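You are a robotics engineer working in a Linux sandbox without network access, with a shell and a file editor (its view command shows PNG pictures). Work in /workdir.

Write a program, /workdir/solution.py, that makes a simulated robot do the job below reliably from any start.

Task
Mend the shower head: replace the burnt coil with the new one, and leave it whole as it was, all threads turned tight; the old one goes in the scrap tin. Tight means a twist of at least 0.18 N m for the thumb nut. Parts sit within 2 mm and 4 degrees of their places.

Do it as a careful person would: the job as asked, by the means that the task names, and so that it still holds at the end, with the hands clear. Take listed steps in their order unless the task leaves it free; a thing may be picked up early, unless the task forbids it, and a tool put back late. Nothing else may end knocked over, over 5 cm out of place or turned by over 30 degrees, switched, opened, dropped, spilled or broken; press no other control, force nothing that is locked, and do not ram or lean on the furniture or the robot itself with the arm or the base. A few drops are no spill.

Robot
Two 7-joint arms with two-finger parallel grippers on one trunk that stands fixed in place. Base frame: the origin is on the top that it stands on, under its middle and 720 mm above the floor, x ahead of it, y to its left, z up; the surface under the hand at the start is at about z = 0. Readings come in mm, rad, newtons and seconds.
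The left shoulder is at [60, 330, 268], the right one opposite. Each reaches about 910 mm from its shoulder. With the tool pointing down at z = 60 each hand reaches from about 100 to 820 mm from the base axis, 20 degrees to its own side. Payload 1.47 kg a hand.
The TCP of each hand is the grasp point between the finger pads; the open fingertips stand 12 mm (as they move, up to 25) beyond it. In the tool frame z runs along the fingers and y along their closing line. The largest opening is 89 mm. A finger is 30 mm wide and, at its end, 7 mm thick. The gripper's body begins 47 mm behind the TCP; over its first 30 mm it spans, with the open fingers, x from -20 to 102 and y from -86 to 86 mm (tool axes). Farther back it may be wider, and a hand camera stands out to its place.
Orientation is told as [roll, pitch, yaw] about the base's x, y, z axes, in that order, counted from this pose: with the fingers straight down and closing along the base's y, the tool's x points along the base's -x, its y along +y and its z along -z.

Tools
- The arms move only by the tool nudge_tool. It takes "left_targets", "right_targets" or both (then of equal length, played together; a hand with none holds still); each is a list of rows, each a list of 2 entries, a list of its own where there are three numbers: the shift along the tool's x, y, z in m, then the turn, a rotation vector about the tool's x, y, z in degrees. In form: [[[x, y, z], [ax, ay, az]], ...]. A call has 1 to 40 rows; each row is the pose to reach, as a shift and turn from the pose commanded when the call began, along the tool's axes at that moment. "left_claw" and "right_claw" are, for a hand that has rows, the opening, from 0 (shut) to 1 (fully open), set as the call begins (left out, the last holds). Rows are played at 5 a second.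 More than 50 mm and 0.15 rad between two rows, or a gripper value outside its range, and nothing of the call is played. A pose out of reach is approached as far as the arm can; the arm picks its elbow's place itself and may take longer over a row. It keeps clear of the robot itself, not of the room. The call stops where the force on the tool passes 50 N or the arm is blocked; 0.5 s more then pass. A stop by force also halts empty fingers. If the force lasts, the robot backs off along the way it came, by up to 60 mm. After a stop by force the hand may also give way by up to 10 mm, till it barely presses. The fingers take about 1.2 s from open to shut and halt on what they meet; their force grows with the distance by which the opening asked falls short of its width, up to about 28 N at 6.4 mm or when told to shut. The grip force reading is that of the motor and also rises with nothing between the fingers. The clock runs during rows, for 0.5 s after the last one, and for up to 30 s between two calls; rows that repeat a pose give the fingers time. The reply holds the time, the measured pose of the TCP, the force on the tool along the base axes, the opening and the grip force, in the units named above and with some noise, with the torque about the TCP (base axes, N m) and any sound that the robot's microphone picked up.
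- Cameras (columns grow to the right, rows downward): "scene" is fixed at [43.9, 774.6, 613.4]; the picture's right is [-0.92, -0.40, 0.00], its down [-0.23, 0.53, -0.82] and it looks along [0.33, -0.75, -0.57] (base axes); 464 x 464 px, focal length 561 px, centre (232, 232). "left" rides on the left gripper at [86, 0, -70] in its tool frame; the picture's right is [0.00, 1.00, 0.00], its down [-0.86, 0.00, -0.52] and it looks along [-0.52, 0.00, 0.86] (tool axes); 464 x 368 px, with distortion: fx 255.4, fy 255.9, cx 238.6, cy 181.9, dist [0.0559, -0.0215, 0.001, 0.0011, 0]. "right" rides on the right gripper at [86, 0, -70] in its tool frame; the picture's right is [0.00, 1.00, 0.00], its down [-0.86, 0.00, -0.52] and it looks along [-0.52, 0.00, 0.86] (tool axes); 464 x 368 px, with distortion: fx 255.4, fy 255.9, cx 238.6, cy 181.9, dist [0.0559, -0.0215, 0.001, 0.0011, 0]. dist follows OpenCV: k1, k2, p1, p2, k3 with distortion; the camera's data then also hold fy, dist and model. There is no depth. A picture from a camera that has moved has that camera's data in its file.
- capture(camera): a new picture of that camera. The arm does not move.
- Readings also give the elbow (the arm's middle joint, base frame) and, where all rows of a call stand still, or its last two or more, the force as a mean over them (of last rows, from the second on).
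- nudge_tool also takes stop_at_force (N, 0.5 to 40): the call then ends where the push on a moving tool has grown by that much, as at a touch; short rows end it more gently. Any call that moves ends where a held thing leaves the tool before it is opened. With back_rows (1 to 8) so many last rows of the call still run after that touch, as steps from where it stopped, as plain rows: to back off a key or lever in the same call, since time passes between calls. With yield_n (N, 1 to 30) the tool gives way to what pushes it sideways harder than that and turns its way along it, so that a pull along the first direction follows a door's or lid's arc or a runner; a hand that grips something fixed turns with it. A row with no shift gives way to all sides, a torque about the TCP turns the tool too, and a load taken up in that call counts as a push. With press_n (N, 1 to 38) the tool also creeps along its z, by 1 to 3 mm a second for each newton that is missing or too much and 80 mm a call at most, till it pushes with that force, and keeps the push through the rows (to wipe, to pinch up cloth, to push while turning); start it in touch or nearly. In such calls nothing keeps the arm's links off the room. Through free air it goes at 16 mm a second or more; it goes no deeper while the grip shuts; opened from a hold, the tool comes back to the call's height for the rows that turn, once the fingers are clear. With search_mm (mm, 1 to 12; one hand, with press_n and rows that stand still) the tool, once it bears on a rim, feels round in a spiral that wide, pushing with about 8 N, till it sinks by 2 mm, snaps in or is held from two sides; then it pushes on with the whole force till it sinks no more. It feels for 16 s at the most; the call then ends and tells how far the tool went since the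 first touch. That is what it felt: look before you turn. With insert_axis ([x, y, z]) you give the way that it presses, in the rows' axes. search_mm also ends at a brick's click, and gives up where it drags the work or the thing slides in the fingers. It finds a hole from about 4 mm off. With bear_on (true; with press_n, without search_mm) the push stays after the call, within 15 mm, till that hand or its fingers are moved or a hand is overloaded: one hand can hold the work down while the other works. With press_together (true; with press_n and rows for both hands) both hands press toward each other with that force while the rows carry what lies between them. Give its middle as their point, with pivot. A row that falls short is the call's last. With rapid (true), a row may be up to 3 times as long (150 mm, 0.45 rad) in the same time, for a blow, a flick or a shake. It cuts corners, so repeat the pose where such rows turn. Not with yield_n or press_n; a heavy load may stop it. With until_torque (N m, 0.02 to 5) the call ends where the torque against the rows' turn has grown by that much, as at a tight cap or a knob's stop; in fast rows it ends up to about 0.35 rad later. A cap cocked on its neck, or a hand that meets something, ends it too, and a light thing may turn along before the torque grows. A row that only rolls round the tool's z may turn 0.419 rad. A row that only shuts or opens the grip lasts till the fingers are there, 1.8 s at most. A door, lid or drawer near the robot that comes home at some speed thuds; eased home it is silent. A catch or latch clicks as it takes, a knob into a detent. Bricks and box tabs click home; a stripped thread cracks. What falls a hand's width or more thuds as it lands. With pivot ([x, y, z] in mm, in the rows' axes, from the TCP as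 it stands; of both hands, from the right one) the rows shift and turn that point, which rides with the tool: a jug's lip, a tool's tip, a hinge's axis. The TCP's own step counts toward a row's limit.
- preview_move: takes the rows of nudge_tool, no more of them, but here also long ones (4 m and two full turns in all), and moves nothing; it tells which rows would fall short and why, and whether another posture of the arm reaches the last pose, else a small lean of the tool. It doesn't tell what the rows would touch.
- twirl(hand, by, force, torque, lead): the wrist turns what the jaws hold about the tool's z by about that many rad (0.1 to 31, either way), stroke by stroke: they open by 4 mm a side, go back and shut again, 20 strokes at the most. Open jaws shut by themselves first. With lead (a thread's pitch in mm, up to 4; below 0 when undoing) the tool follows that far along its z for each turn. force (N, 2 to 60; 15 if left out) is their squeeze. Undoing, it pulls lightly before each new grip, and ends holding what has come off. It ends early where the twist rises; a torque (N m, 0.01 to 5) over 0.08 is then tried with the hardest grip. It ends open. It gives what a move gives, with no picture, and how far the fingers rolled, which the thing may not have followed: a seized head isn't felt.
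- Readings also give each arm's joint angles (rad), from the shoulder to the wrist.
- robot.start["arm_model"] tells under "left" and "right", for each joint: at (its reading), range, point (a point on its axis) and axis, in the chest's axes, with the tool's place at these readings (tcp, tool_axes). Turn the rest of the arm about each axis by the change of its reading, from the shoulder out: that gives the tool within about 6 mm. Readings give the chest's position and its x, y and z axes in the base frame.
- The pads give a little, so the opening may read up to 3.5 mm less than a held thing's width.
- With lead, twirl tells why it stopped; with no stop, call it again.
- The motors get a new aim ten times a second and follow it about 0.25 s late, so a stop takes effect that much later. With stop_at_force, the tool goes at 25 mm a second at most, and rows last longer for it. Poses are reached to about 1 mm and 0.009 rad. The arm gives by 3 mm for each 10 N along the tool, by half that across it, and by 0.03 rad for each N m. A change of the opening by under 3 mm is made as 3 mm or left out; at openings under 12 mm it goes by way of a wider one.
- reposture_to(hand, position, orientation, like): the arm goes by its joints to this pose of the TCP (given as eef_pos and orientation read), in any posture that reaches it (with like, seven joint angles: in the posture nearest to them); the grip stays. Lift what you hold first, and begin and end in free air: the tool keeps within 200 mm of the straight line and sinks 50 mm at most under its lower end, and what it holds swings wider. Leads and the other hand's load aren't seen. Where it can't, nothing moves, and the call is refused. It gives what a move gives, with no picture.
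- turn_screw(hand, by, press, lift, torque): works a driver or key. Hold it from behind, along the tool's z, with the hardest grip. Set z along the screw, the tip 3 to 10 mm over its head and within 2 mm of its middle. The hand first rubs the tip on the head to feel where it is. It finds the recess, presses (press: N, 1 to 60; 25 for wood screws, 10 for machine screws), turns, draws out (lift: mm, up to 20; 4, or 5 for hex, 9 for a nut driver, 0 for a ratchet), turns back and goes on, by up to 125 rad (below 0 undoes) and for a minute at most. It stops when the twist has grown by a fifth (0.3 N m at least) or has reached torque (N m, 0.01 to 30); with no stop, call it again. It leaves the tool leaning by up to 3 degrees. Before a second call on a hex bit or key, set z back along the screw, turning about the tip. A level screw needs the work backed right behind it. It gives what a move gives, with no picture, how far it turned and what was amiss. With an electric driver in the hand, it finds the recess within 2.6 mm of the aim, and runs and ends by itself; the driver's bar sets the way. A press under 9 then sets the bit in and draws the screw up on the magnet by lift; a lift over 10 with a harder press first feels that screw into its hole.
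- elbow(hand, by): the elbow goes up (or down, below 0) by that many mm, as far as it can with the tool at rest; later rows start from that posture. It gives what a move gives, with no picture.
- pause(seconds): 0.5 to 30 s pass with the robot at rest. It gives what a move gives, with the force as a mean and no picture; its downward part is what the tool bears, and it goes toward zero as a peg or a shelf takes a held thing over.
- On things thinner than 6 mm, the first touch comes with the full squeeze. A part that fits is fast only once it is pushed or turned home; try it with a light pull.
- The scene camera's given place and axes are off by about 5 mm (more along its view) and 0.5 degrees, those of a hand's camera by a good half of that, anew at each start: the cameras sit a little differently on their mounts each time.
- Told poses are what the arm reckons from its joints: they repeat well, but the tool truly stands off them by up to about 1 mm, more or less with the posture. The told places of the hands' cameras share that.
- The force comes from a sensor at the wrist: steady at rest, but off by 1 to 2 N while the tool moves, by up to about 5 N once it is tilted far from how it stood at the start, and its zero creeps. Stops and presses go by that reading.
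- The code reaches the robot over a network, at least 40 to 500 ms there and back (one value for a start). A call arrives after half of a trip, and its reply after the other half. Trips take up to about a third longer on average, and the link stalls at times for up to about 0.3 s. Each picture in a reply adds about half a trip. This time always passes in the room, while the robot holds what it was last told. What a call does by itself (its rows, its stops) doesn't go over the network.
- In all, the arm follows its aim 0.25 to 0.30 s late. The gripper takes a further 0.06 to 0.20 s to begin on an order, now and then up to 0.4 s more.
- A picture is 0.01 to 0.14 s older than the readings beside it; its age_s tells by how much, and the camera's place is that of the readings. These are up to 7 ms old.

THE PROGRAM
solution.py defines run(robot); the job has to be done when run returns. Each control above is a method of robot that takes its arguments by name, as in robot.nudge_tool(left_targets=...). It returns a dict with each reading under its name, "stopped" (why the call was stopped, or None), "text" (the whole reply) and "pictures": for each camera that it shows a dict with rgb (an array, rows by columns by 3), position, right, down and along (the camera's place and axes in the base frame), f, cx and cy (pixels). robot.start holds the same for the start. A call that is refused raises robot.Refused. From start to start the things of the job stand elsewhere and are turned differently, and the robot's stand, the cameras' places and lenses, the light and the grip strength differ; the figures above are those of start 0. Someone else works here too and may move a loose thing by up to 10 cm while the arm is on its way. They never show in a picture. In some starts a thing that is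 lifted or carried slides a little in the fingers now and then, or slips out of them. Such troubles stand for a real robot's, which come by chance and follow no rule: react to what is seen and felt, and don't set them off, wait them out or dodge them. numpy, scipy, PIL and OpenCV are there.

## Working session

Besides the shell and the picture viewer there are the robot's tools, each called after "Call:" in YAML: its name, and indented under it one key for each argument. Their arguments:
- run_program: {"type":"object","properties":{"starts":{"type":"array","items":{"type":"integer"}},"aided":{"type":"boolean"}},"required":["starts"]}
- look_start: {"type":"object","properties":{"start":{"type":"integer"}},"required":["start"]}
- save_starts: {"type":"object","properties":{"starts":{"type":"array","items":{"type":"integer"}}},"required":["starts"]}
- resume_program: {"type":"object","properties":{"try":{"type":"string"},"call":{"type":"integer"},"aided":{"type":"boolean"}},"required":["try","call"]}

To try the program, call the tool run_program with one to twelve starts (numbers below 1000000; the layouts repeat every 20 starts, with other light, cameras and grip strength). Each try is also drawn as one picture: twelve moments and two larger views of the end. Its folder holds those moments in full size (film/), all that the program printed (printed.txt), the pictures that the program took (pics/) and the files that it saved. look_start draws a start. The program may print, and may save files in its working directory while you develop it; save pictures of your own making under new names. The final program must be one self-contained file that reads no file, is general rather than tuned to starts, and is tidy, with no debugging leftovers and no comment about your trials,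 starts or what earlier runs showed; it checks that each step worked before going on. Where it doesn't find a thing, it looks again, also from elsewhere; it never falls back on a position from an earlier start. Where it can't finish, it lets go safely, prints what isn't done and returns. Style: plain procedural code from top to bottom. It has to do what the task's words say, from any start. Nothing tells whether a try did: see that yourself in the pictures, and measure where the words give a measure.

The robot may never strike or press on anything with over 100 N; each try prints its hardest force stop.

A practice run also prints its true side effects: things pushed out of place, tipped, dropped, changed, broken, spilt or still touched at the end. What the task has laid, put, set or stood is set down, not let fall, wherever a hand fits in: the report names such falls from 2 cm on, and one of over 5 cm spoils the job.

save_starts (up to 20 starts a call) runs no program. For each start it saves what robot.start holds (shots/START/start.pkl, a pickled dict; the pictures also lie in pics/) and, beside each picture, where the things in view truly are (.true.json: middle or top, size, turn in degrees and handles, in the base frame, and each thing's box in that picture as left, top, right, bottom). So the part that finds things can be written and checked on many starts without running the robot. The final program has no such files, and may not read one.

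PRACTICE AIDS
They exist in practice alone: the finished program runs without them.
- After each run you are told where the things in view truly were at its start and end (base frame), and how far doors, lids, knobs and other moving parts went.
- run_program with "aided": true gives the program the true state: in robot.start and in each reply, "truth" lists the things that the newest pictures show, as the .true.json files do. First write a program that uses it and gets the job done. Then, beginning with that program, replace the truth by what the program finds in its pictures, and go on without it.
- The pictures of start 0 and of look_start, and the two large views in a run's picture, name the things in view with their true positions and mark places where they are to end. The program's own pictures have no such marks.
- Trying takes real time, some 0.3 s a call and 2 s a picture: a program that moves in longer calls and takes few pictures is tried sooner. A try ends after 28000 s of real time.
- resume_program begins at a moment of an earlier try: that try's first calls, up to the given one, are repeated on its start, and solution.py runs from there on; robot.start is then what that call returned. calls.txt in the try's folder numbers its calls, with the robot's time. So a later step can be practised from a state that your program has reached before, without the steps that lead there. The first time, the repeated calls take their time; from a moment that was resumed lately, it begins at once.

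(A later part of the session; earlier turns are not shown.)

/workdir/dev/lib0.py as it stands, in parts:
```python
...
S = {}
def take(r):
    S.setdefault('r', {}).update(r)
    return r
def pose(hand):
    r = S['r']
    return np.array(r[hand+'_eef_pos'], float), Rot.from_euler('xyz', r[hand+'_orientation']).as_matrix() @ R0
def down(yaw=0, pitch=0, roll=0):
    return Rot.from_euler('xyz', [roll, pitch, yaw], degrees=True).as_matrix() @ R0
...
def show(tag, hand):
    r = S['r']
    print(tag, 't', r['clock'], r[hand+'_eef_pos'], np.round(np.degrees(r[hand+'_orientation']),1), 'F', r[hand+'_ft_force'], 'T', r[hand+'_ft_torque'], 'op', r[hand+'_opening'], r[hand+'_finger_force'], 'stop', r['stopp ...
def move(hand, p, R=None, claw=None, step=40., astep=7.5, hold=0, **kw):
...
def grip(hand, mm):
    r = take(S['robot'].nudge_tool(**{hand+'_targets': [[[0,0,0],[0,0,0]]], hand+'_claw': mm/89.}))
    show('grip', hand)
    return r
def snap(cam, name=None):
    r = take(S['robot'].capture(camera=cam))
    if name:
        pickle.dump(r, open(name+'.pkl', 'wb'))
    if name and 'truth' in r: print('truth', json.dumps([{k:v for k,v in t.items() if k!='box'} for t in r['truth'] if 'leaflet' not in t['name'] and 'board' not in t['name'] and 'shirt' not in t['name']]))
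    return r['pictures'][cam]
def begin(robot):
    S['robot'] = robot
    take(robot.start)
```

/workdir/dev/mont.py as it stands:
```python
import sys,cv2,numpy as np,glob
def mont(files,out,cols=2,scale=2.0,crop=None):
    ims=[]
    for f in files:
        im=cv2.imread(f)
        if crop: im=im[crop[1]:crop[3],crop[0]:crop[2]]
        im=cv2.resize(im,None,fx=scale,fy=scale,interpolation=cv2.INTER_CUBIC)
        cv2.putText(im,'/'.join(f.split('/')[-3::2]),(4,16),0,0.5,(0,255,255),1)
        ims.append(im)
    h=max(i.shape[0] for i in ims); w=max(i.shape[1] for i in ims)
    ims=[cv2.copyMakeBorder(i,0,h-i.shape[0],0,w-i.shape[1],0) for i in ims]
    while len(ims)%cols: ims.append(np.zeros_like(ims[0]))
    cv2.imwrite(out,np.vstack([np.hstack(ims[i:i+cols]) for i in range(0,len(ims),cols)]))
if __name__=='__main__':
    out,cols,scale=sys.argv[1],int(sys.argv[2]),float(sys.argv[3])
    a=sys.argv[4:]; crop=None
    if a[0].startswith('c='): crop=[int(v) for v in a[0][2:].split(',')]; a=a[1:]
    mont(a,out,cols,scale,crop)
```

```bash
cd /workdir; cat > dev/e4.py <<'E'
def touch(hand, p, R=None, f=3):
    move(hand, p, R, step=2, stop_at_force=f)
    take(S['robot'].pause(seconds=0.5)); show('rest',hand)
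    return pose(hand)[0]
def run(robot):
    begin(robot)
    take(robot.pause(seconds=0.5))
    H='right'
    move(H,[225,-110,200],down(81))
    move(H,[225,-110,200],down(0))
    snap(H,'a')
    move(H,[380,-130,200],down(0))
    move(H,[380,-130,45],down(0),hold=2)
    p=touch(H,[380,-130,25],down(0))
    grip(H,50)
    move(H,[380,-130,70],down(0),hold=2)
    snap(H,'a')
    move(H,[380,-130,200],down(0))
    move(H,[225,-110,200],down(0),hold=2)
    snap(H,'a')
    grip(H,60)
    move(H,[225,-110,150],down(0),hold=2)
    p=touch(H,[225,-110,120],down(0))
    move(H,[225,-110,p[2]+5.5],down(0),hold=2)
    snap(H,'a')
    grip(H,0)
    take(robot.pause(seconds=0.5)); show('rest',H)
    snap(H,'a')
    move(H,[225,-110,p[2]+15],down(0),step=2)
    take(robot.pause(seconds=0.5)); show('rest',H)
    move(H,[225,-110,230],down(0),step=10)
    take(robot.pause(seconds=0.5)); show('rest',H)
    snap(H,'a')
    snap('scene','a')
    move(H,[350,60,230],down(0))
    move(H,[350,60,85],down(0),hold=2)
    p=touch(H,[350,60,50],down(0))
    grip(H,60)
    move(H,[350,60,110],down(0),hold=2)
    snap(H,'a')
    move(H,[350,60,220],down(0))
    move(H,[225,-110,220],down(0),claw=1,hold=2)
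    snap(H,'a')
    move(H,[225,-110,165],down(0),hold=2)
    snap(H,'a')
    snap('scene','a')
E
cat dev/lib0.py dev/e4.py > solution.py; sed -i "s/'stop', r\['stopped'\], list(r.get('pictures', {})), 'q', r\[hand+'_joint angles'\]/'stop', (r['stopped'] or '')[:110], 'q7', r[hand+'_joint angles'][6]/" dev/lib0.py; cat dev/lib0.py dev/e4.py > solution.py
```

```text
(no output)
```

Call:
resume_program:
  try: "runs/005_start0"
  call: 48
  aided: true

```text
start 0: the program ran to its end; ended at 342 s after 42 calls; force stops 0; side effects: none; picture: runs/006_start0/film.png
truly, at the start (base frame, mm): spray plate middle [225.0, -110.0, 103.0], turned -90.0 degrees; new coil middle [195.0, 52.0, 27.0], turned -32.0 degrees; thumb nut middle [225.0, -110.0, 137.0], turned -90.0 degrees; scrap tin top [230.0, 295.0, 13.0], turned -90.0 degrees; shower head leaflet middle [563.0, 109.0, 133.0], turned -89.0 degrees; shower repair board middle [285.0, 60.0, 5.0], turned -90.0 degrees; shower head body middle [249.0, -140.0, 74.0], turned -90.0 degrees; scrap tin middle [230.0, 295.0, 23.0], turned -90.0 degrees
truly, at the end (base frame, mm): heating chamber middle [225.0, -110.0, 85.0], turned -90.0 degrees; spray plate middle [349.0, 60.0, 35.0], turned -90.0 degrees; new coil middle [195.0, 52.0, 27.0], turned -32.0 degrees; thumb nut middle [380.0, -130.0, 17.0], turned -89.0 degrees; scrap tin top [230.0, 295.0, 13.0], turned -90.0 degrees; shower head body middle [249.0, -140.0, 74.0], turned -90.0 degrees; shower repair board middle [285.0, 60.0, 5.0], turned -90.0 degrees; scrap tin middle [230.0, 295.0, 23.0], turned -90.0 degrees; yellow t-shirt middle [285.0, -482.0, 38.0], its own corners (two of the hem, then the upper outer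 ends) [[287.0, -555.0, 1.0], [277.0, -494.0, 1.0], [371.0, -427.0, 1.0], [205.0, -536.0, 1.0]], the middle of its top edge [287.0, -402.0, 12.0], 18% lying open; shower head leaflet middle [563.0, 109.0, 133.0], turned -89.0 degrees
, 45.0]}, {"name": "thumb nut", "centre": [380.0, -130.0, 17.0], "size": [30.0, 30.0, 16.0], "yaw": -89.0, "tilt": 0, "foot_top_z": [9.0, 25.0]}, {"name": "scrap tin", "top": [230.0, 295.0, 13.0], "size": [108.0, 88.0], "yaw": -90.0}, {"name": "shower head body", "centre": [249.0, -140.0, 74.0], "size": [230.0, 164.0, 129.0], "yaw": -90.0, "tilt": 0, "foot_top_z": [9.0, 138.0]}, {"name": "scrap tin", "centre": [230.0, 295.0, 23.0], "size": [120.0, 100.0, 28.0], "yaw": -90.0, "tilt": 0, "foot_top_z": [9.0, 37.0]}]
move t 340.3 [224.1, -110.3, 165.2] [-0.2  0.   0.1] F [0.4, 0.0, 0.2] T [0.0, 0.04, 0.02] op 88.8 0.0 stop  q7 -1.759
truth [{"name": "heating chamber", "centre": [225.0, -110.0, 85.0], "size": [54.0, 54.0, 52.0], "yaw": -90.0, "tilt": 0, "foot_top_z": [59.0, 111.0]}, {"name": "spray plate", "centre": [349.0, 60.0, 35.0], "size": [116.0, 116.0, 51.0], "yaw": -90.0, "tilt": 0, "foot_top_z": [9.0, 60.0]}, {"name": "new coil", "centre": [195.0, 52.0, 27.0], "size": [36.0, 33.0, 36.0], "yaw": -32.0, "tilt": 0, "foot_top_z": [9.0, 45.0]}, {"name": "thumb nut", "centre": [380.0, -130.0, 17.0], "size": [30.0, 30.0, 16.0], "yaw": -89.0, "tilt": 0, "foot_top_z": [9.0, 25.0]}, {"name": "scrap tin", "top": [230.0, 295.0, 13.0], "size": [108.0, 88.0], "yaw": -90.0}, {"name": "shower head body", "centre": [249.0, -140.0, 74.0], "size": [230.0, 164.0, 129.0], "yaw": -90.0, "tilt": 0, "foot_top_z": [9.0, 138.0]}, {"name": "scrap tin", "centre": [230.0, 295.0, 23.0], "size": [120.0, 100.0, 28.0], "yaw": -90.0, "tilt": 0, "foot_top_z": [9.0, 37.0]}]
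truth [{"name": "heating chamber", "centre": [225.0, -110.0, 85.0], "size": [54.0, 54.0, 52.0], "yaw": -90.0, "tilt": 0, "foot_top_z": [59.0, 111.0]}, {"name": "spray plate", "centre": [349.0, 60.0, 35.0], "size": [116.0, 116.0, 51.0], "yaw": -90.0, "tilt": 0, "foot_top_z": [9.0, 60.0]}, {"name": "new coil", "centre": [195.0, 52.0, 27.0], "size": [36.0, 33.0, 36.0], "yaw": -32.0, "tilt": 0, "foot_top_z": [9.0, 45.0]}, {"name": "thumb nut", "centre": [380.0, -130.0, 17.0], "size": [30.0, 30.0, 16.0], "yaw": -89.0, "tilt": 0, "foot_top_z": [9.0, 25.0]}, {"name": "scrap tin", "top": [230.0, 295.0, 13.0], "size": [108.0, 88.0], "yaw": -90.0}, {"name": "shower head body", "centre": [249.0, -140.0, 74.0], "size": [230.0, 164.0, 129.0], "yaw": -90.0, "tilt": 0, "foot_top_z": [9.0, 138.0]}, {"name": "scrap tin", "centre": [230.0, 295.0, 23.0], "size": [120.0, 100.0, 28.0], "yaw": -90.0, "tilt": 0, "foot_top_z": [9.0, 37.0]}]
```

```bash
cd /workdir; grep -v ^truth runs/006_start0/printed.txt | cut -c1-200; cat runs/006_start0/calls.txt | tail -5; F=($(ls runs/006_start0/pics/*.png | grep -v 000_)); python3 dev/mont.py pics/m1.png 4 1 ${F[@]}
```

```text
move t 276.8 [224.6, -109.7, 200.0] [ 0.1  0.1 81.2] F [0.7, -0.1, 0.4] T [0.03, 0.09, 0.02] op 30.0 28.3 stop  q7 -2.948
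move t 280.1 [225.4, -110.2, 200.1] [-0.1  0.1 -0.1] F [0.2, 0.1, 0.0] T [0.0, 0.03, 0.02] op 30.0 27.6 stop  q7 -1.766
move t 282.7 [380.1, -129.7, 200.9] [ 0.2 -0.2  0.1] F [0.3, -0.2, 0.2] T [0.05, 0.04, 0.02] op 30.0 28.2 stop  q7 -2.108
move t 284.9 [379.5, -130.2, 44.8] [ 0.  -0.1  0.1] F [0.5, -0.4, 0.3] T [0.07, 0.06, 0.02] op 30.0 27.9 stop  q7 -2.086
move t 287.1 [380.1, -129.8, 36.7] [0.  0.2 0.1] F [0.3, 0.2, 0.6] T [-0.03, 0.03, 0.02] op 30.0 27.8 stop stopped in row 6 (right hand): the force on the tool changed by as much as was asked; the com
rest t 288.5 [380.3, -129.8, 36.7] [0.  0.1 0.1] F [0.3, 0.1, 0.3] T [0.0, 0.03, 0.02] op 30.0 27.9 stop  q7 -2.065
grip t 290.0 [380.3, -129.8, 36.7] [0.  0.1 0.1] F [0.4, 0.0, 0.5] T [0.01, 0.05, 0.02] op 49.9 0.1 stop  q7 -2.065
move t 291.7 [379.1, -130.0, 70.0] [0.  0.1 0.1] F [0.6, 0.0, 0.4] T [0.01, 0.09, 0.01] op 49.9 0.1 stop  q7 -2.131
move t 294.3 [380.4, -129.8, 199.9] [-0.1 -0.3 -0.4] F [0.5, -0.2, 0.6] T [0.02, 0.06, 0.01] op 49.9 0.1 stop  q7 -2.122
move t 296.5 [224.1, -110.6, 200.3] [0.1 0.2 0.1] F [0.4, -0.1, 0.6] T [0.03, 0.05, 0.03] op 49.9 0.1 stop  q7 -1.772
grip t 298.6 [224.3, -110.6, 200.3] [0.1 0.2 0. ] F [0.6, 0.0, 0.4] T [0.0, 0.07, 0.03] op 60.0 0.0 stop  q7 -1.773
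move t 300.4 [225.1, -109.6, 149.7] [ 0.  -0.1  0.1] F [0.3, -0.1, 0.5] T [0.02, 0.04, 0.02] op 60.0 0.0 stop  q7 -1.77
move t 303.2 [225.6, -109.5, 135.9] [ 0.  -0.1  0.1] F [0.5, -0.1, 1.0] T [0.02, 0.07, 0.02] op 60.0 0.0 stop stopped in row 9 (right hand): the force on the tool changed by as much as was asked; the 
rest t 304.7 [225.6, -109.5, 135.9] [ 0.  -0.1  0.1] F [0.4, -0.1, 0.9] T [0.0, 0.05, 0.02] op 60.0 0.1 stop  q7 -1.772
move t 306.2 [224.3, -110.2, 141.4] [ 0.  -0.1  0.1] F [0.5, 0.0, 0.4] T [0.01, 0.07, 0.02] op 60.0 0.1 stop  q7 -1.77
grip t 309.5 [224.3, -110.2, 141.3] [-0.1  0.2  0.1] F [0.4, 0.1, 0.3] T [0.03, 0.08, 0.01] op 40.0 27.3 stop  q7 -1.775
rest t 310.9 [224.3, -110.2, 141.3] [-0.1  0.2  0.1] F [0.0, 0.2, 0.6] T [-0.05, 0.06, 0.01] op 40.0 26.8 stop  q7 -1.775
move t 313.6 [225.5, -110.4, 150.8] [0.  0.2 0.1] F [0.4, -0.1, -0.5] T [0.02, 0.05, 0.02] op 40.0 26.7 stop  q7 -1.78
rest t 315.1 [225.4, -110.5, 150.6] [-0.1  0.2  0.1] F [0.3, 0.1, -0.6] T [-0.01, 0.03, 0.02] op 40.0 27.2 stop  q7 -1.78
move t 317.7 [224.8, -109.6, 230.4] [ 0.2 -0.3 -0.3] F [0.4, 0.0, -0.3] T [0.0, 0.04, 0.02] op 40.0 27.8 stop  q7 -1.775
rest t 319.2 [224.8, -109.7, 230.0] [ 0.2 -0.3 -0.4] F [0.6, -0.2, -0.6] T [0.03, 0.07, 0.02] op 40.0 27.2 stop  q7 -1.775
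move t 322.9 [350.4, 60.2, 229.7] [0.1 0.  0.1] F [0.3, 0.2, -0.5] T [-0.02, 0.0, 0.03] op 40.0 27.5 stop  q7 -2.288
move t 325.0 [348.8, 58.5, 84.9] [0.  0.  0.1] F [0.5, 0.2, -0.6] T [-0.03, 0.06, 0.03] op 40.0 27.2 stop  q7 -2.529
move t 327.8 [349.5, 60.1, 72.4] [0.  0.  0.1] F [0.6, 0.0, 0.4] T [-0.01, 0.03, 0.03] op 40.0 27.1 stop stopped in row 9 (right hand): the force on the tool changed by as much as was asked; the comma
rest t 329.3 [349.6, 60.0, 72.5] [0.  0.  0.1] F [0.6, 0.3, 0.6] T [-0.02, 0.05, 0.03] op 40.0 27.2 stop  q7 -2.548
grip t 331.1 [349.5, 60.0, 72.4] [0.  0.  0.1] F [0.6, -0.1, 0.4] T [0.01, 0.06, 0.02] op 60.4 0.1 stop  q7 -2.548
move t 332.6 [349.1, 60.5, 109.8] [-0.1  0.   0. ] F [0.3, 0.1, 0.5] T [0.0, 0.02, 0.02] op 60.4 0.0 stop  q7 -2.47
move t 334.9 [350.6, 60.6, 221.3] [ 0.  -0.1  0.1] F [0.5, -0.1, 0.7] T [0.02, 0.06, 0.02] op 60.4 0.0 stop  q7 -2.299
move t 337.7 [225.4, -110.3, 219.6] [-0.1  0.   0.1] F [0.5, 0.1, 0.6] T [-0.01, 0.06, 0.02] op 88.8 0.0 stop  q7 -1.763
move t 340.3 [224.1, -110.3, 165.2] [-0.2  0.   0.1] F [0.4, 0.0, 0.2] T [0.0, 0.04, 0.02] op 88.8 0.0 stop  q7 -1.759
86 337.7 s nudge_tool
87 338.3 s capture
88 340.3 s nudge_tool
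89 340.7 s capture
90 341.5 s capture
```

View /workdir/pics/m1.png

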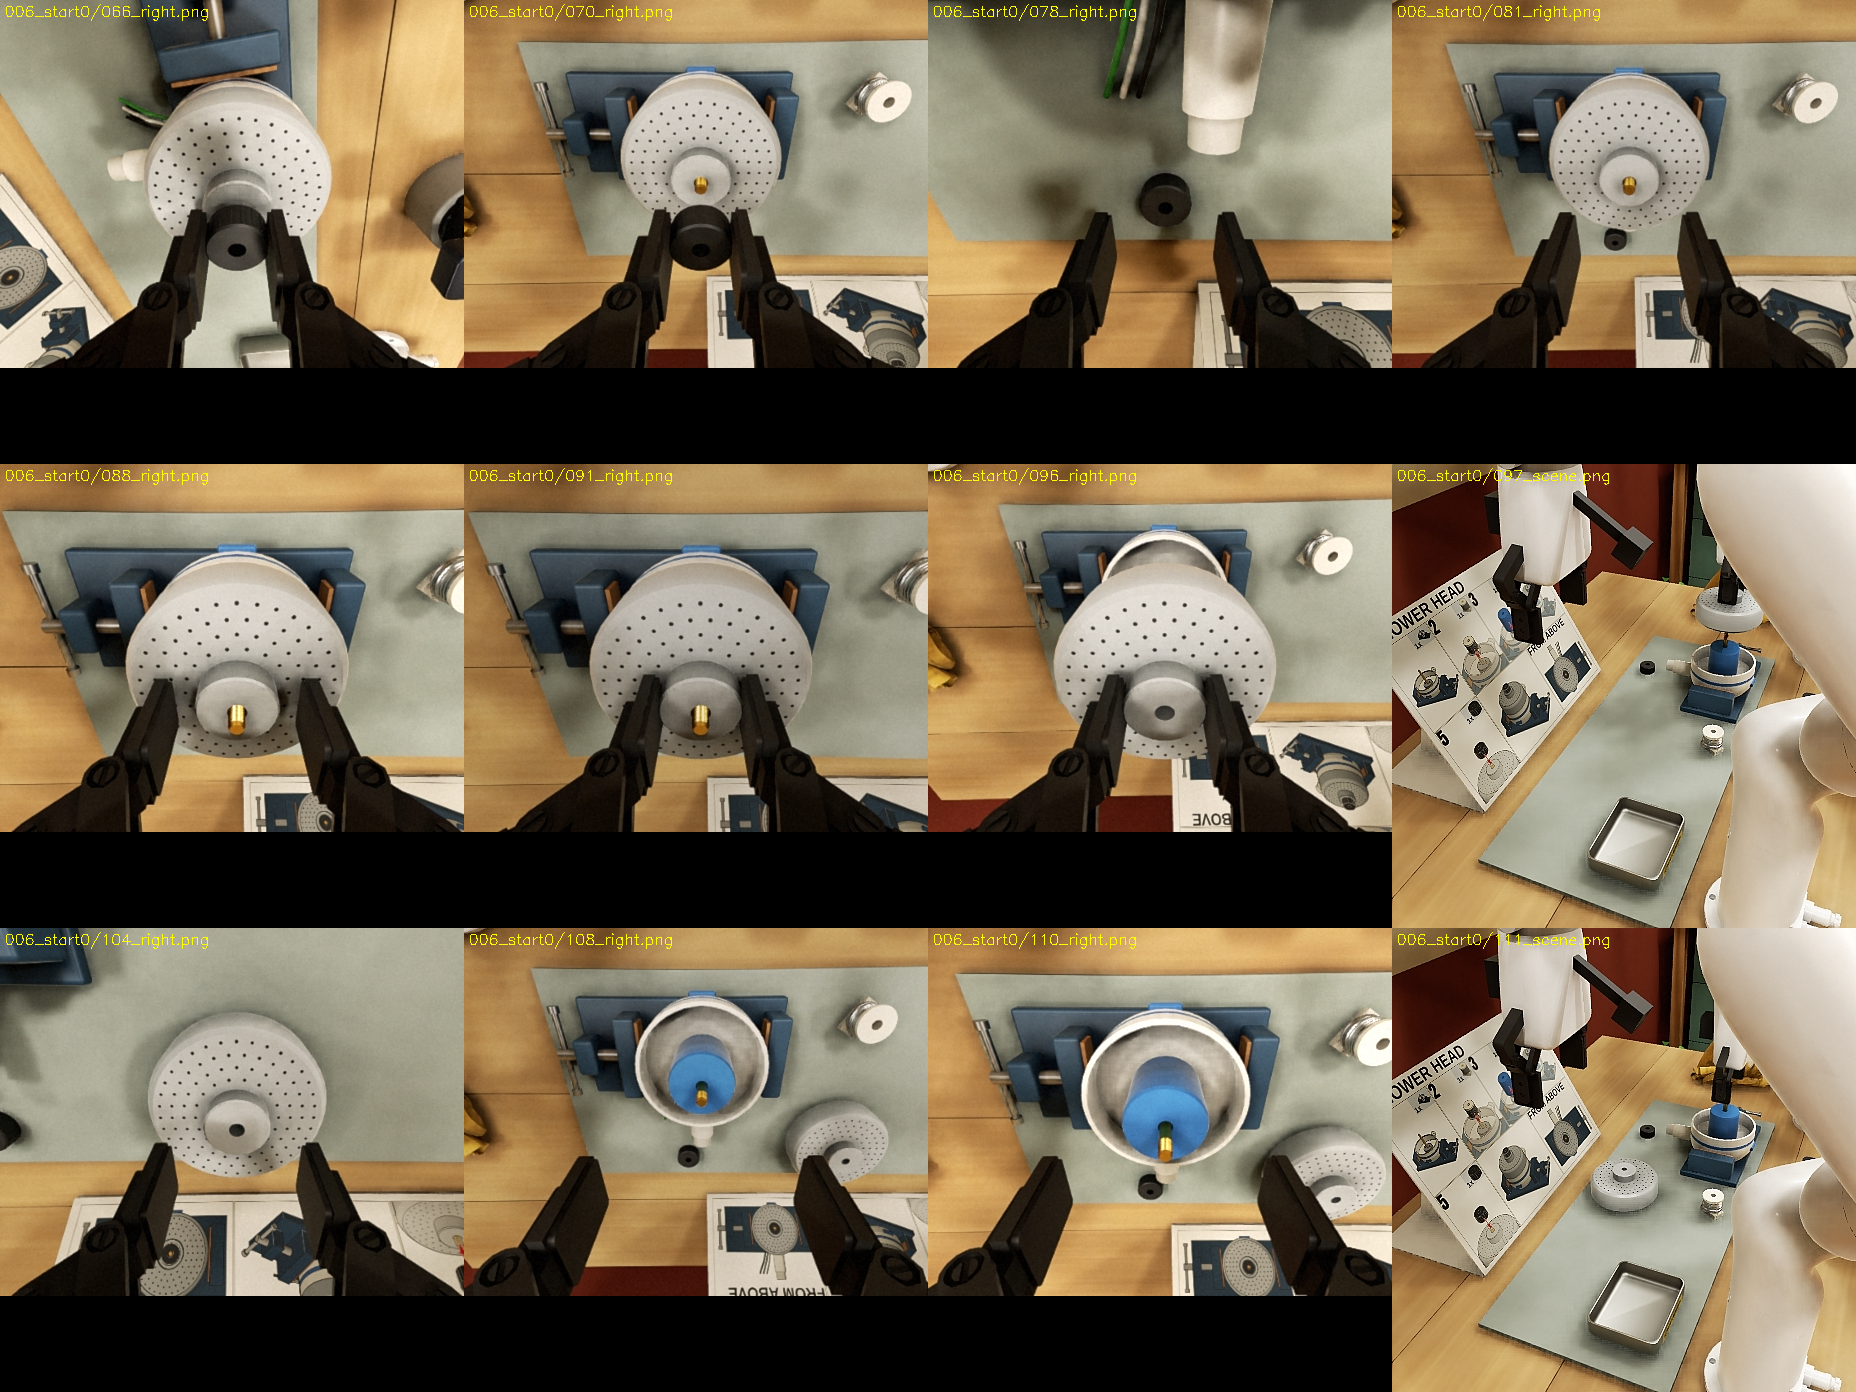

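```bash
cd /workdir; cat >> dev/lib0.py <<'E'
def rest(hand):
    take(S['robot'].pause(seconds=0.5)); show('rest',hand)
def touch(hand, p, R=None, f=3):
    move(hand, p, R, step=2, stop_at_force=f)
    rest(hand)
    return pose(hand)[0]
def brief(r):
    print([l for l in r['text'].split('\n') if not l.startswith(('left_','right_','chest'))], r['stopped'])
    show('   ','right')
E
cat > dev/e5.py <<'E'
def run(robot):
    begin(robot)
    take(robot.pause(seconds=0.5))
    H='right'
    move(H,[225,-110,118],down(0),claw=72/89,hold=2)
    snap(H,'a')
    grip(H,0)
    rest(H)
    move(H,[225,-110,128],down(0),step=2)
    rest(H)
    move(H,[225,-110,220],down(0),step=10)
    rest(H)
    snap(H,'a')
    move(H,[370,-220,220],down(0))
    move(H,[370,-220,80],down(0),hold=2)
    touch(H,[370,-220,50],down(0))
    grip(H,72)
    move(H,[370,-220,110],down(0),hold=2)
    snap(H,'a')
    move(H,[370,-220,220],down(0))
    move(H,[225,-110,220],down(0),claw=1,hold=2)
    snap(H,'a')
    move(H,[225,-110,165],down(0),hold=2)
    snap(H,'a')
    move(H,[225,-110,165],down(-90),hold=2)
    snap(H,'a')
    move(H,[225,-110,165],down(0),claw=55/89,hold=2)
    move(H,[225,-110,108],down(0),hold=2)
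    snap(H,'a')
    grip(H,0)
    rest(H)
    snap(H,'a')
    for z in (111,114,117,120,125):
        move(H,[225,-110,z],down(0),step=1)
        rest(H)
    move(H,[225,-110,200],down(0),step=10)
    rest(H)
    snap(H,'a')
    move(H,[225,-110,200],down(-90),hold=2)
    snap(H,'a')
E
cat dev/lib0.py dev/e5.py > solution.py
```

```text
(no output)
```

Call:
resume_program:
  try: "runs/006_start0"
  call: 90
  aided: true

```text
start 0: the program ran to its end; ended at 419 s after 45 calls; force stops 0; side effects: shower burnt coil is still touched; picture: runs/007_start0/film.png
truly, at the start (base frame, mm): spray plate middle [225.0, -110.0, 103.0], turned -90.0 degrees; new coil middle [195.0, 52.0, 27.0], turned -32.0 degrees; thumb nut middle [225.0, -110.0, 137.0], turned -90.0 degrees; scrap tin top [230.0, 295.0, 13.0], turned -90.0 degrees; shower head leaflet middle [563.0, 109.0, 133.0], turned -89.0 degrees; shower repair board middle [285.0, 60.0, 5.0], turned -90.0 degrees; shower head body middle [249.0, -140.0, 74.0], turned -90.0 degrees; scrap tin middle [230.0, 295.0, 23.0], turned -90.0 degrees
truly, at the end (base frame, mm): heating chamber middle [371.0, -220.0, 35.0], turned -89.0 degrees; spray plate middle [349.0, 60.0, 35.0], turned -90.0 degrees; new coil middle [195.0, 52.0, 27.0], turned -32.0 degrees; thumb nut middle [380.0, -130.0, 17.0], turned -89.0 degrees; burnt coil middle [225.0, -109.0, 178.0], turned -180.0 degrees; scrap tin top [230.0, 295.0, 13.0], turned -90.0 degrees; shower head body middle [249.0, -140.0, 74.0], turned -90.0 degrees; shower repair board middle [285.0, 60.0, 5.0], turned -90.0 degrees; scrap tin middle [230.0, 295.0, 23.0], turned -90.0 degrees; shower head leaflet middle [563.0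, 109.0, 133.0], turned -89.0 degrees; yellow t-shirt middle [285.0, -482.0, 38.0], its own corners (two of the hem, then the upper outer ends) [[287.0, -555.0, 1.0], [277.0, -494.0, 1.0], [371.0, -427.0, 1.0], [205.0, -536.0, 1.0]], the middle of its top edge [287.0, -402.0, 12.0], 18% lying open
[224.9, -110.4, 201.3] [ 0.   0.2 -0.1] F [0.4, -0.1, -0.2] T [0.01, 0.05, 0.01] op 34.4 27.9 stop  q7 -1.766
rest t 413.3 [224.9, -110.6, 200.6] [ 0.   0.2 -0.1] F [0.4, -0.1, -0.1] T [0.02, 0.04, 0.02] op 34.4 28.0 stop  q7 -1.766
truth [{"name": "heating chamber", "centre": [371.0, -220.0, 35.0], "size": [54.0, 54.0, 52.0], "yaw": -89.0, "tilt": 0, "foot_top_z": [9.0, 61.0]}, {"name": "spray plate", "centre": [349.0, 60.0, 35.0], "size": [116.0, 116.0, 51.0], "yaw": -90.0, "tilt": 0, "foot_top_z": [9.0, 60.0]}, {"name": "new coil", "centre": [195.0, 52.0, 27.0], "size": [36.0, 33.0, 36.0], "yaw": -32.0, "tilt": 0, "foot_top_z": [9.0, 45.0]}, {"name": "thumb nut", "centre": [380.0, -130.0, 17.0], "size": [30.0, 30.0, 16.0], "yaw": -89.0, "tilt": 0, "foot_top_z": [9.0, 25.0]}, {"name": "burnt coil", "centre": [225.0, -110.0, 179.0], "size": [36.0, 33.0, 36.0], "yaw": -90.0, "tilt": 0, "foot_top_z": [161.0, 198.0]}, {"name": "scrap tin", "top": [230.0, 295.0, 13.0], "size": [108.0, 88.0], "yaw": -90.0}, {"name": "shower head body", "centre": [249.0, -140.0, 74.0], "size": [230.0, 164.0, 129.0], "yaw": -90.0, "tilt": 0, "foot_top_z": [9.0, 138.0]}, {"name": "scrap tin", "centre": [230.0, 295.0, 23.0], "size": [120.0, 100.0, 28.0], "yaw": -90.0, "tilt": 0, "foot_top_z": [9.0, 37.0]}]
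move t 417.8 [225.0, -109.6, 199.9] [  0.1   0.1 -90. ] F [0.5, 0.1, -0.6] T [-0.01, 0.07, 0.01] op 34.4 27.4 stop  q7 -0.431
truth [{"name": "heating chamber", "centre": [371.0, -220.0, 35.0], "size": [54.0, 54.0, 52.0], "yaw": -89.0, "tilt": 0, "foot_top_z": [9.0, 61.0]}, {"name": "spray plate", "centre": [349.0, 60.0, 35.0], "size": [116.0, 116.0, 51.0], "yaw": -90.0, "tilt": 0, "foot_top_z": [9.0, 60.0]}, {"name": "new coil", "centre": [195.0, 52.0, 27.0], "size": [36.0, 33.0, 36.0], "yaw": -32.0, "tilt": 0, "foot_top_z": [9.0, 45.0]}, {"name": "thumb nut", "centre": [380.0, -130.0, 17.0], "size": [30.0, 30.0, 16.0], "yaw": -89.0, "tilt": 0, "foot_top_z": [9.0, 25.0]}, {"name": "burnt coil", "centre": [225.0, -109.0, 178.0], "size": [36.0, 33.0, 36.0], "yaw": -180.0, "tilt": 0, "foot_top_z": [160.0, 197.0]}, {"name": "scrap tin", "top": [230.0, 295.0, 13.0], "size": [108.0, 88.0], "yaw": -90.0}, {"name": "shower head body", "centre": [249.0, -140.0, 74.0], "size": [230.0, 164.0, 129.0], "yaw": -90.0, "tilt": 0, "foot_top_z": [9.0, 138.0]}, {"name": "scrap tin", "centre": [230.0, 295.0, 23.0], "size": [120.0, 100.0, 28.0], "yaw": -90.0, "tilt": 0, "foot_top_z": [9.0, 37.0]}]
```

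```bash
cd /workdir; R=$(ls -d runs/* | tail -1); grep -v ^truth $R/printed.txt | cut -c1-200; grep -o '{"name": "burnt[^}]*}' $R/printed.txt; cat $R/calls.txt | tail -2; F=($(ls $R/pics/*.png | grep -v 000_)); python3 dev/mont.py pics/m1.png 4 1 ${F[@]}
```

```text
move t 345.2 [225.1, -109.8, 118.0] [ 0.3  0.2 -0.5] F [0.4, 0.2, 0.5] T [-0.03, 0.05, 0.03] op 72.0 0.1 stop  q7 -1.745
grip t 348.1 [225.1, -109.8, 118.1] [ 0.3  0.2 -0.5] F [0.5, 0.1, 0.9] T [-0.02, 0.07, 0.02] op 54.0 27.0 stop  q7 -1.745
rest t 349.6 [225.1, -109.8, 118.1] [ 0.3  0.2 -0.5] F [0.6, 0.0, 0.8] T [0.0, 0.08, 0.03] op 54.0 27.5 stop  q7 -1.745
move t 351.6 [225.2, -110.1, 127.2] [-0.2  0.   0.1] F [0.4, 0.1, -0.1] T [-0.01, 0.03, 0.02] op 54.0 26.7 stop  q7 -1.752
rest t 353.0 [225.1, -110.0, 128.1] [-0.2  0.   0.1] F [0.4, 0.1, 0.0] T [-0.01, 0.03, 0.03] op 54.0 27.0 stop  q7 -1.752
move t 356.0 [224.8, -110.2, 219.6] [-0.1 -0.1  0.2] F [0.4, -0.1, 0.1] T [0.03, 0.05, 0.02] op 54.0 27.4 stop  q7 -1.765
rest t 357.4 [224.9, -110.2, 219.3] [-0.1 -0.1  0.2] F [0.5, 0.1, 0.2] T [0.0, 0.07, 0.02] op 54.0 27.3 stop  q7 -1.765
move t 360.3 [369.8, -220.3, 220.1] [0.1 0.  0.1] F [0.6, 0.0, 0.2] T [0.02, 0.09, 0.02] op 54.0 27.4 stop  q7 -2.164
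move t 362.5 [369.6, -220.2, 79.6] [ 0.1  0.  -0.3] F [0.6, 0.1, 0.4] T [0.0, 0.06, 0.01] op 54.0 27.1 stop  q7 -2.084
move t 365.0 [370.7, -219.7, 68.2] [ 0.1  0.  -0.3] F [0.2, -0.2, 1.4] T [0.02, 0.06, 0.02] op 54.0 27.5 stop stopped in row 8 (right hand): the force on the tool changed by as much as was asked; the 
rest t 366.4 [370.7, -219.7, 68.2] [ 0.1  0.1 -0.3] F [0.0, -0.1, 0.9] T [0.02, 0.05, 0.02] op 54.0 26.9 stop  q7 -2.073
grip t 368.1 [370.8, -219.7, 68.1] [0.1 0.1 0. ] F [0.5, 0.1, 0.7] T [-0.02, 0.05, 0.01] op 72.0 0.0 stop  q7 -2.077
move t 369.9 [370.0, -219.8, 110.1] [0.1 0.1 0. ] F [0.5, 0.0, 0.4] T [0.01, 0.06, 0.02] op 72.0 0.1 stop  q7 -2.119
move t 372.2 [369.0, -219.7, 220.2] [-0.1 -0.2  0. ] F [0.6, 0.0, 0.5] T [0.01, 0.07, 0.02] op 72.0 0.0 stop  q7 -2.164
move t 374.6 [224.8, -110.0, 219.1] [-0.2 -0.1  0. ] F [0.6, 0.0, 0.7] T [-0.01, 0.06, 0.02] op 88.8 0.1 stop  q7 -1.765
move t 377.1 [224.8, -109.8, 165.4] [0.2 0.2 0. ] F [0.3, 0.2, 0.4] T [-0.03, 0.02, 0.03] op 88.8 0.0 stop  q7 -1.768
move t 381.8 [225.4, -109.8, 165.0] [  0.1  -0.1 -90.2] F [0.2, 0.3, 0.5] T [-0.03, 0.02, 0.01] op 88.8 0.1 stop  q7 -0.415
move t 386.4 [225.0, -110.1, 165.0] [0.2 0.1 0.3] F [0.6, 0.1, 0.5] T [-0.01, 0.08, 0.01] op 54.8 0.1 stop  q7 -1.77
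move t 388.2 [225.6, -110.0, 107.7] [-0.3  0.  -0.3] F [0.5, -0.1, 0.9] T [0.01, 0.06, 0.02] op 54.8 0.1 stop  q7 -1.758
grip t 390.8 [225.2, -110.2, 108.4] [-0.3  0.  -0.2] F [0.1, 0.2, 0.8] T [-0.02, 0.02, 0.02] op 34.4 28.4 stop  q7 -1.758
rest t 392.3 [225.2, -110.2, 108.4] [-0.3  0.  -0.2] F [0.2, -0.1, 1.0] T [0.03, 0.04, 0.02] op 34.4 28.1 stop  q7 -1.758
move t 394.7 [225.2, -110.3, 108.4] [-0.2  0.1 -0.1] F [1.6, 3.1, -4.6] T [-0.15, -0.03, -0.19] op 34.4 28.1 stop  q7 -1.763
rest t 396.1 [225.2, -110.4, 108.4] [-0.2  0.1  0. ] F [1.8, 3.2, -4.7] T [-0.17, 0.01, -0.13] op 34.4 27.7 stop  q7 -1.763
move t 398.3 [224.9, -109.6, 115.7] [ 0.1 -0.3  0.3] F [1.2, -2.2, -0.6] T [-0.08, 0.09, 0.02] op 34.4 28.2 stop  q7 -1.754
rest t 399.8 [224.9, -109.7, 115.6] [ 0.3 -0.3  0.3] F [0.8, -0.4, 0.2] T [-0.01, 0.09, 0.02] op 34.4 28.3 stop  q7 -1.754
move t 401.1 [224.9, -109.7, 117.6] [ 0.1  0.2 -0.2] F [0.3, -0.2, 0.0] T [0.01, 0.04, 0.01] op 34.4 27.3 stop  q7 -1.754
rest t 402.6 [224.8, -109.8, 117.4] [ 0.1  0.2 -0.2] F [0.3, -0.2, 0.1] T [0.03, 0.03, 0.01] op 34.4 28.5 stop  q7 -1.754
move t 404.3 [224.5, -109.7, 120.2] [-0.3  0.   0.3] F [0.5, 0.1, 0.1] T [-0.02, 0.07, 0.02] op 34.4 27.7 stop  q7 -1.758
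rest t 405.8 [224.6, -109.6, 120.2] [-0.3  0.   0.3] F [0.5, 0.0, 0.0] T [0.0, 0.08, 0.02] op 34.4 27.4 stop  q7 -1.758
move t 407.7 [225.7, -110.1, 124.6] [ 0.  -0.2  0. ] F [0.7, 0.1, 0.1] T [-0.01, 0.09, 0.02] op 34.4 27.9 stop  q7 -1.756
rest t 409.3 [225.7, -110.2, 124.5] [ 0.  -0.2  0. ] F [0.6, 0.1, 0.0] T [-0.02, 0.08, 0.02] op 34.4 27.9 stop  q7 -1.756
move t 411.9 [224.9, -110.4, 201.3] [ 0.   0.2 -0.1] F [0.4, -0.1, -0.2] T [0.01, 0.05, 0.01] op 34.4 27.9 stop  q7 -1.766
rest t 413.3 [224.9, -110.6, 200.6] [ 0.   0.2 -0.1] F [0.4, -0.1, -0.1] T [0.02, 0.04, 0.02] op 34.4 28.0 stop  q7 -1.766
move t 417.8 [225.0, -109.6, 199.9] [  0.1   0.1 -90. ] F [0.5, 0.1, -0.6] T [-0.01, 0.07, 0.01] op 34.4 27.4 stop  q7 -0.431
{"name": "burnt coil", "centre": [225.0, -110.0, 87.0], "size": [36.0, 33.0, 36.0], "yaw": -90.0, "tilt": 0, "foot_top_z": [69.0, 105.0]}
{"name": "burnt coil", "centre": [225.0, -110.0, 87.0], "size": [36.0, 33.0, 36.0], "yaw": -90.0, "tilt": 0, "foot_top_z": [69.0, 105.0]}
{"name": "burnt coil", "centre": [225.0, -110.0, 87.0], "size": [36.0, 33.0, 36.0], "yaw": -90.0, "tilt": 0, "foot_top_z": [69.0, 105.0]}
{"name": "burnt coil", "centre": [225.0, -110.0, 87.0], "size": [36.0, 33.0, 36.0], "yaw": -90.0, "tilt": 0, "foot_top_z": [69.0, 105.0]}
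{"name": "burnt coil", "centre": [225.0, -110.0, 87.0], "size": [36.0, 33.0, 36.0], "yaw": -90.0, "tilt": 0, "foot_top_z": [69.0, 105.0]}
{"name": "burnt coil", "centre": [225.0, -110.0, 87.0], "size": [36.0, 33.0, 36.0], "yaw": -90.0, "tilt": 0, "foot_top_z": [69.0, 105.0]}
{"name": "burnt coil", "centre": [225.0, -110.0, 179.0], "size": [36.0, 33.0, 36.0], "yaw": -90.0, "tilt": 0, "foot_top_z": [161.0, 198.0]}
{"name": "burnt coil", "centre": [225.0, -109.0, 178.0], "size": [36.0, 33.0, 36.0], "yaw": -180.0, "tilt": 0, "foot_top_z": [160.0, 197.0]}
134 417.8 s nudge_tool
135 418.3 s capture
```

View /workdir/pics/m1.png

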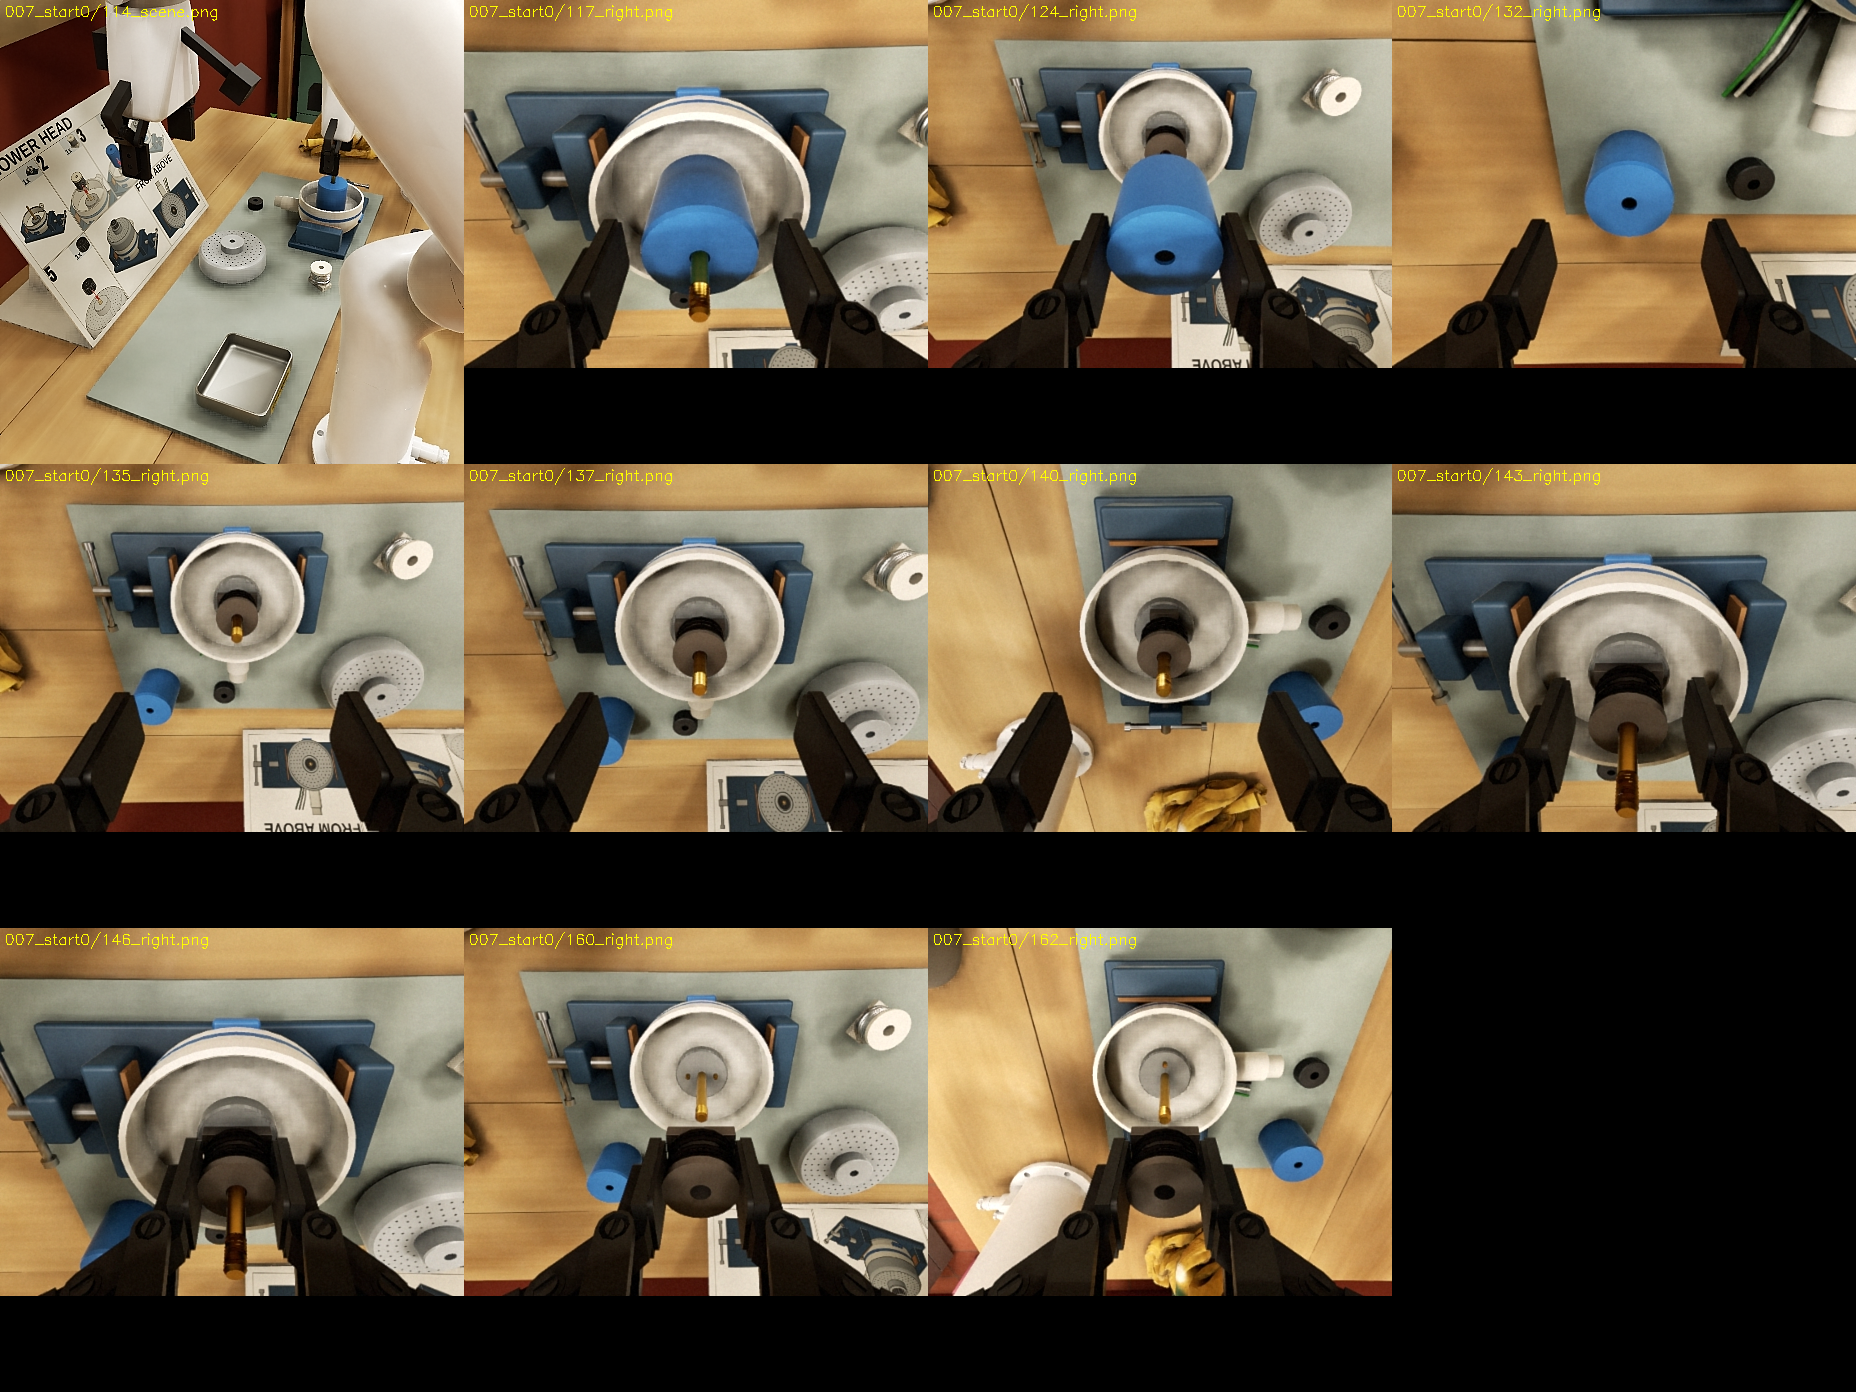

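```bash
cd /workdir; cat > dev/e6.py <<'E'
def run(robot):
    begin(robot)
    take(robot.pause(seconds=0.5))
    H='right'
    move('left',[300,520,400],down(0))
    move(H,[260,0,220],down(0))
    snap(H)
    move(H,[230,295,200],down(0),hold=2)
    snap(H)
    move(H,[230,295,62],down(0),hold=2)
    touch(H,[230,295,40],down(0))
    grip(H,50)
    move(H,[230,295,130],down(0),hold=2)
    snap(H,'a')
    snap('scene')
    move(H,[195,52,130],down(-122),hold=2)
    snap(H)
    move(H,[195,52,80],down(-122),hold=2)
    snap(H)
    move(H,[195,52,48.5],down(-122),hold=2)
    snap(H)
    grip(H,0)
    snap(H,'a')
    move(H,[195,52,200],down(-122))
    move(H,[225,-110,200],down(0),hold=2)
    snap(H,'a')
    move(H,[225,-110,183],down(0),hold=2)
    snap(H)
    touch(H,[225,-110,160],down(0))
    for d in ([3,0],[-3,0],[0,3],[0,-3]):
        touch(H,[225+d[0],-110+d[1],160],down(0))
    move(H,[225,-110,160],down(0),hold=2)
    touch(H,[225,-110,105],down(0),f=3)
    snap(H,'a')
E
cat dev/lib0.py dev/e6.py > solution.py
```

```text
(no output)
```

Call:
resume_program:
  try: "runs/007_start0"
  call: 135
  aided: true

```text
start 0: the program crashed; ended at 1824 s after 992 calls; force stops 0; side effects: shower burnt coil is still touched; picture: runs/008_start0/film.png
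truly, at the start (base frame, mm): spray plate middle [225.0, -110.0, 103.0], turned -90.0 degrees; new coil middle [195.0, 52.0, 27.0], turned -32.0 degrees; thumb nut middle [225.0, -110.0, 137.0], turned -90.0 degrees; scrap tin top [230.0, 295.0, 13.0], turned -90.0 degrees; shower head leaflet middle [563.0, 109.0, 133.0], turned -89.0 degrees; shower repair board middle [285.0, 60.0, 5.0], turned -90.0 degrees; shower head body middle [249.0, -140.0, 74.0], turned -90.0 degrees; scrap tin middle [230.0, 295.0, 23.0], turned -90.0 degrees
truly, at the end (base frame, mm): spray plate middle [349.0, 60.0, 35.0], turned -90.0 degrees; new coil middle [195.0, 52.0, 27.0], turned -32.0 degrees; burnt coil middle [231.0, 278.0, 177.0], turned -90.0 degrees; scrap tin top [230.0, 295.0, 13.0], turned -90.0 degrees; scrap tin middle [230.0, 295.0, 23.0], turned -90.0 degrees; shower repair board middle [285.0, 60.0, 5.0], turned -90.0 degrees; shower head leaflet middle [563.0, 109.0, 133.0], turned -89.0 degrees; shower head body middle [249.0, -140.0, 74.0], turned -90.0 degrees
 r[hand+'_joint angles'][6])
    ~~~~~^^^^^^^^^^^^^^^^^^^^^^^^^^^^^^^^^^^^^^^^^^^^^^^^^^^^^^^^^^^^^^^^^^^^^^^^^^^^^^^^^^^^^^^^^^^^^^^^^^^^^^^^^^^^^^^^^^^^^^^^^^^^^^^^^^^^^^^^^^^^^^^^^^^^^^^^^^^^^^^^^^^^^^^^^^^^^^^^^^^^^^^^^^^^^^^^^^^^^^^^^^^^^^^^^^^^^^^^^^^^^^^^^^^^^^^^^^^^^^^^^^^^^^^^^^^^^^^^^^^^^^^^
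    return array2string(a, max_line_width, precision, suppress_small, ' ', "")
    return _array2string(a, options, separator, prefix)
    return f(self, *args, **kwargs)
    format_function = _get_format_function(data, **options)
    return formatdict['float']()
           ~~~~~~~~~~~~~~~~~~~^^
    'float': lambda: FloatingFormat(
                     ~~~~~~~~~~~~~~^
        data, precision, floatmode, suppress, sign, legacy=legacy),
        ^^^^^^^^^^^^^^^^^^^^^^^^^^^^^^^^^^^^^^^^^^^^^^^^^^^^^^^^^^
    self.fillFormat(data)
    ~~~~~~~~~~~~~~~^^^^^^
    max_val = np.max(abs_non_zero)
    return _wrapreduction(a, np.maximum, 'max', axis, None, out,
                          keepdims=keepdims, initial=initial, where=where)
RecursionError: maximum recursion depth exceeded
```

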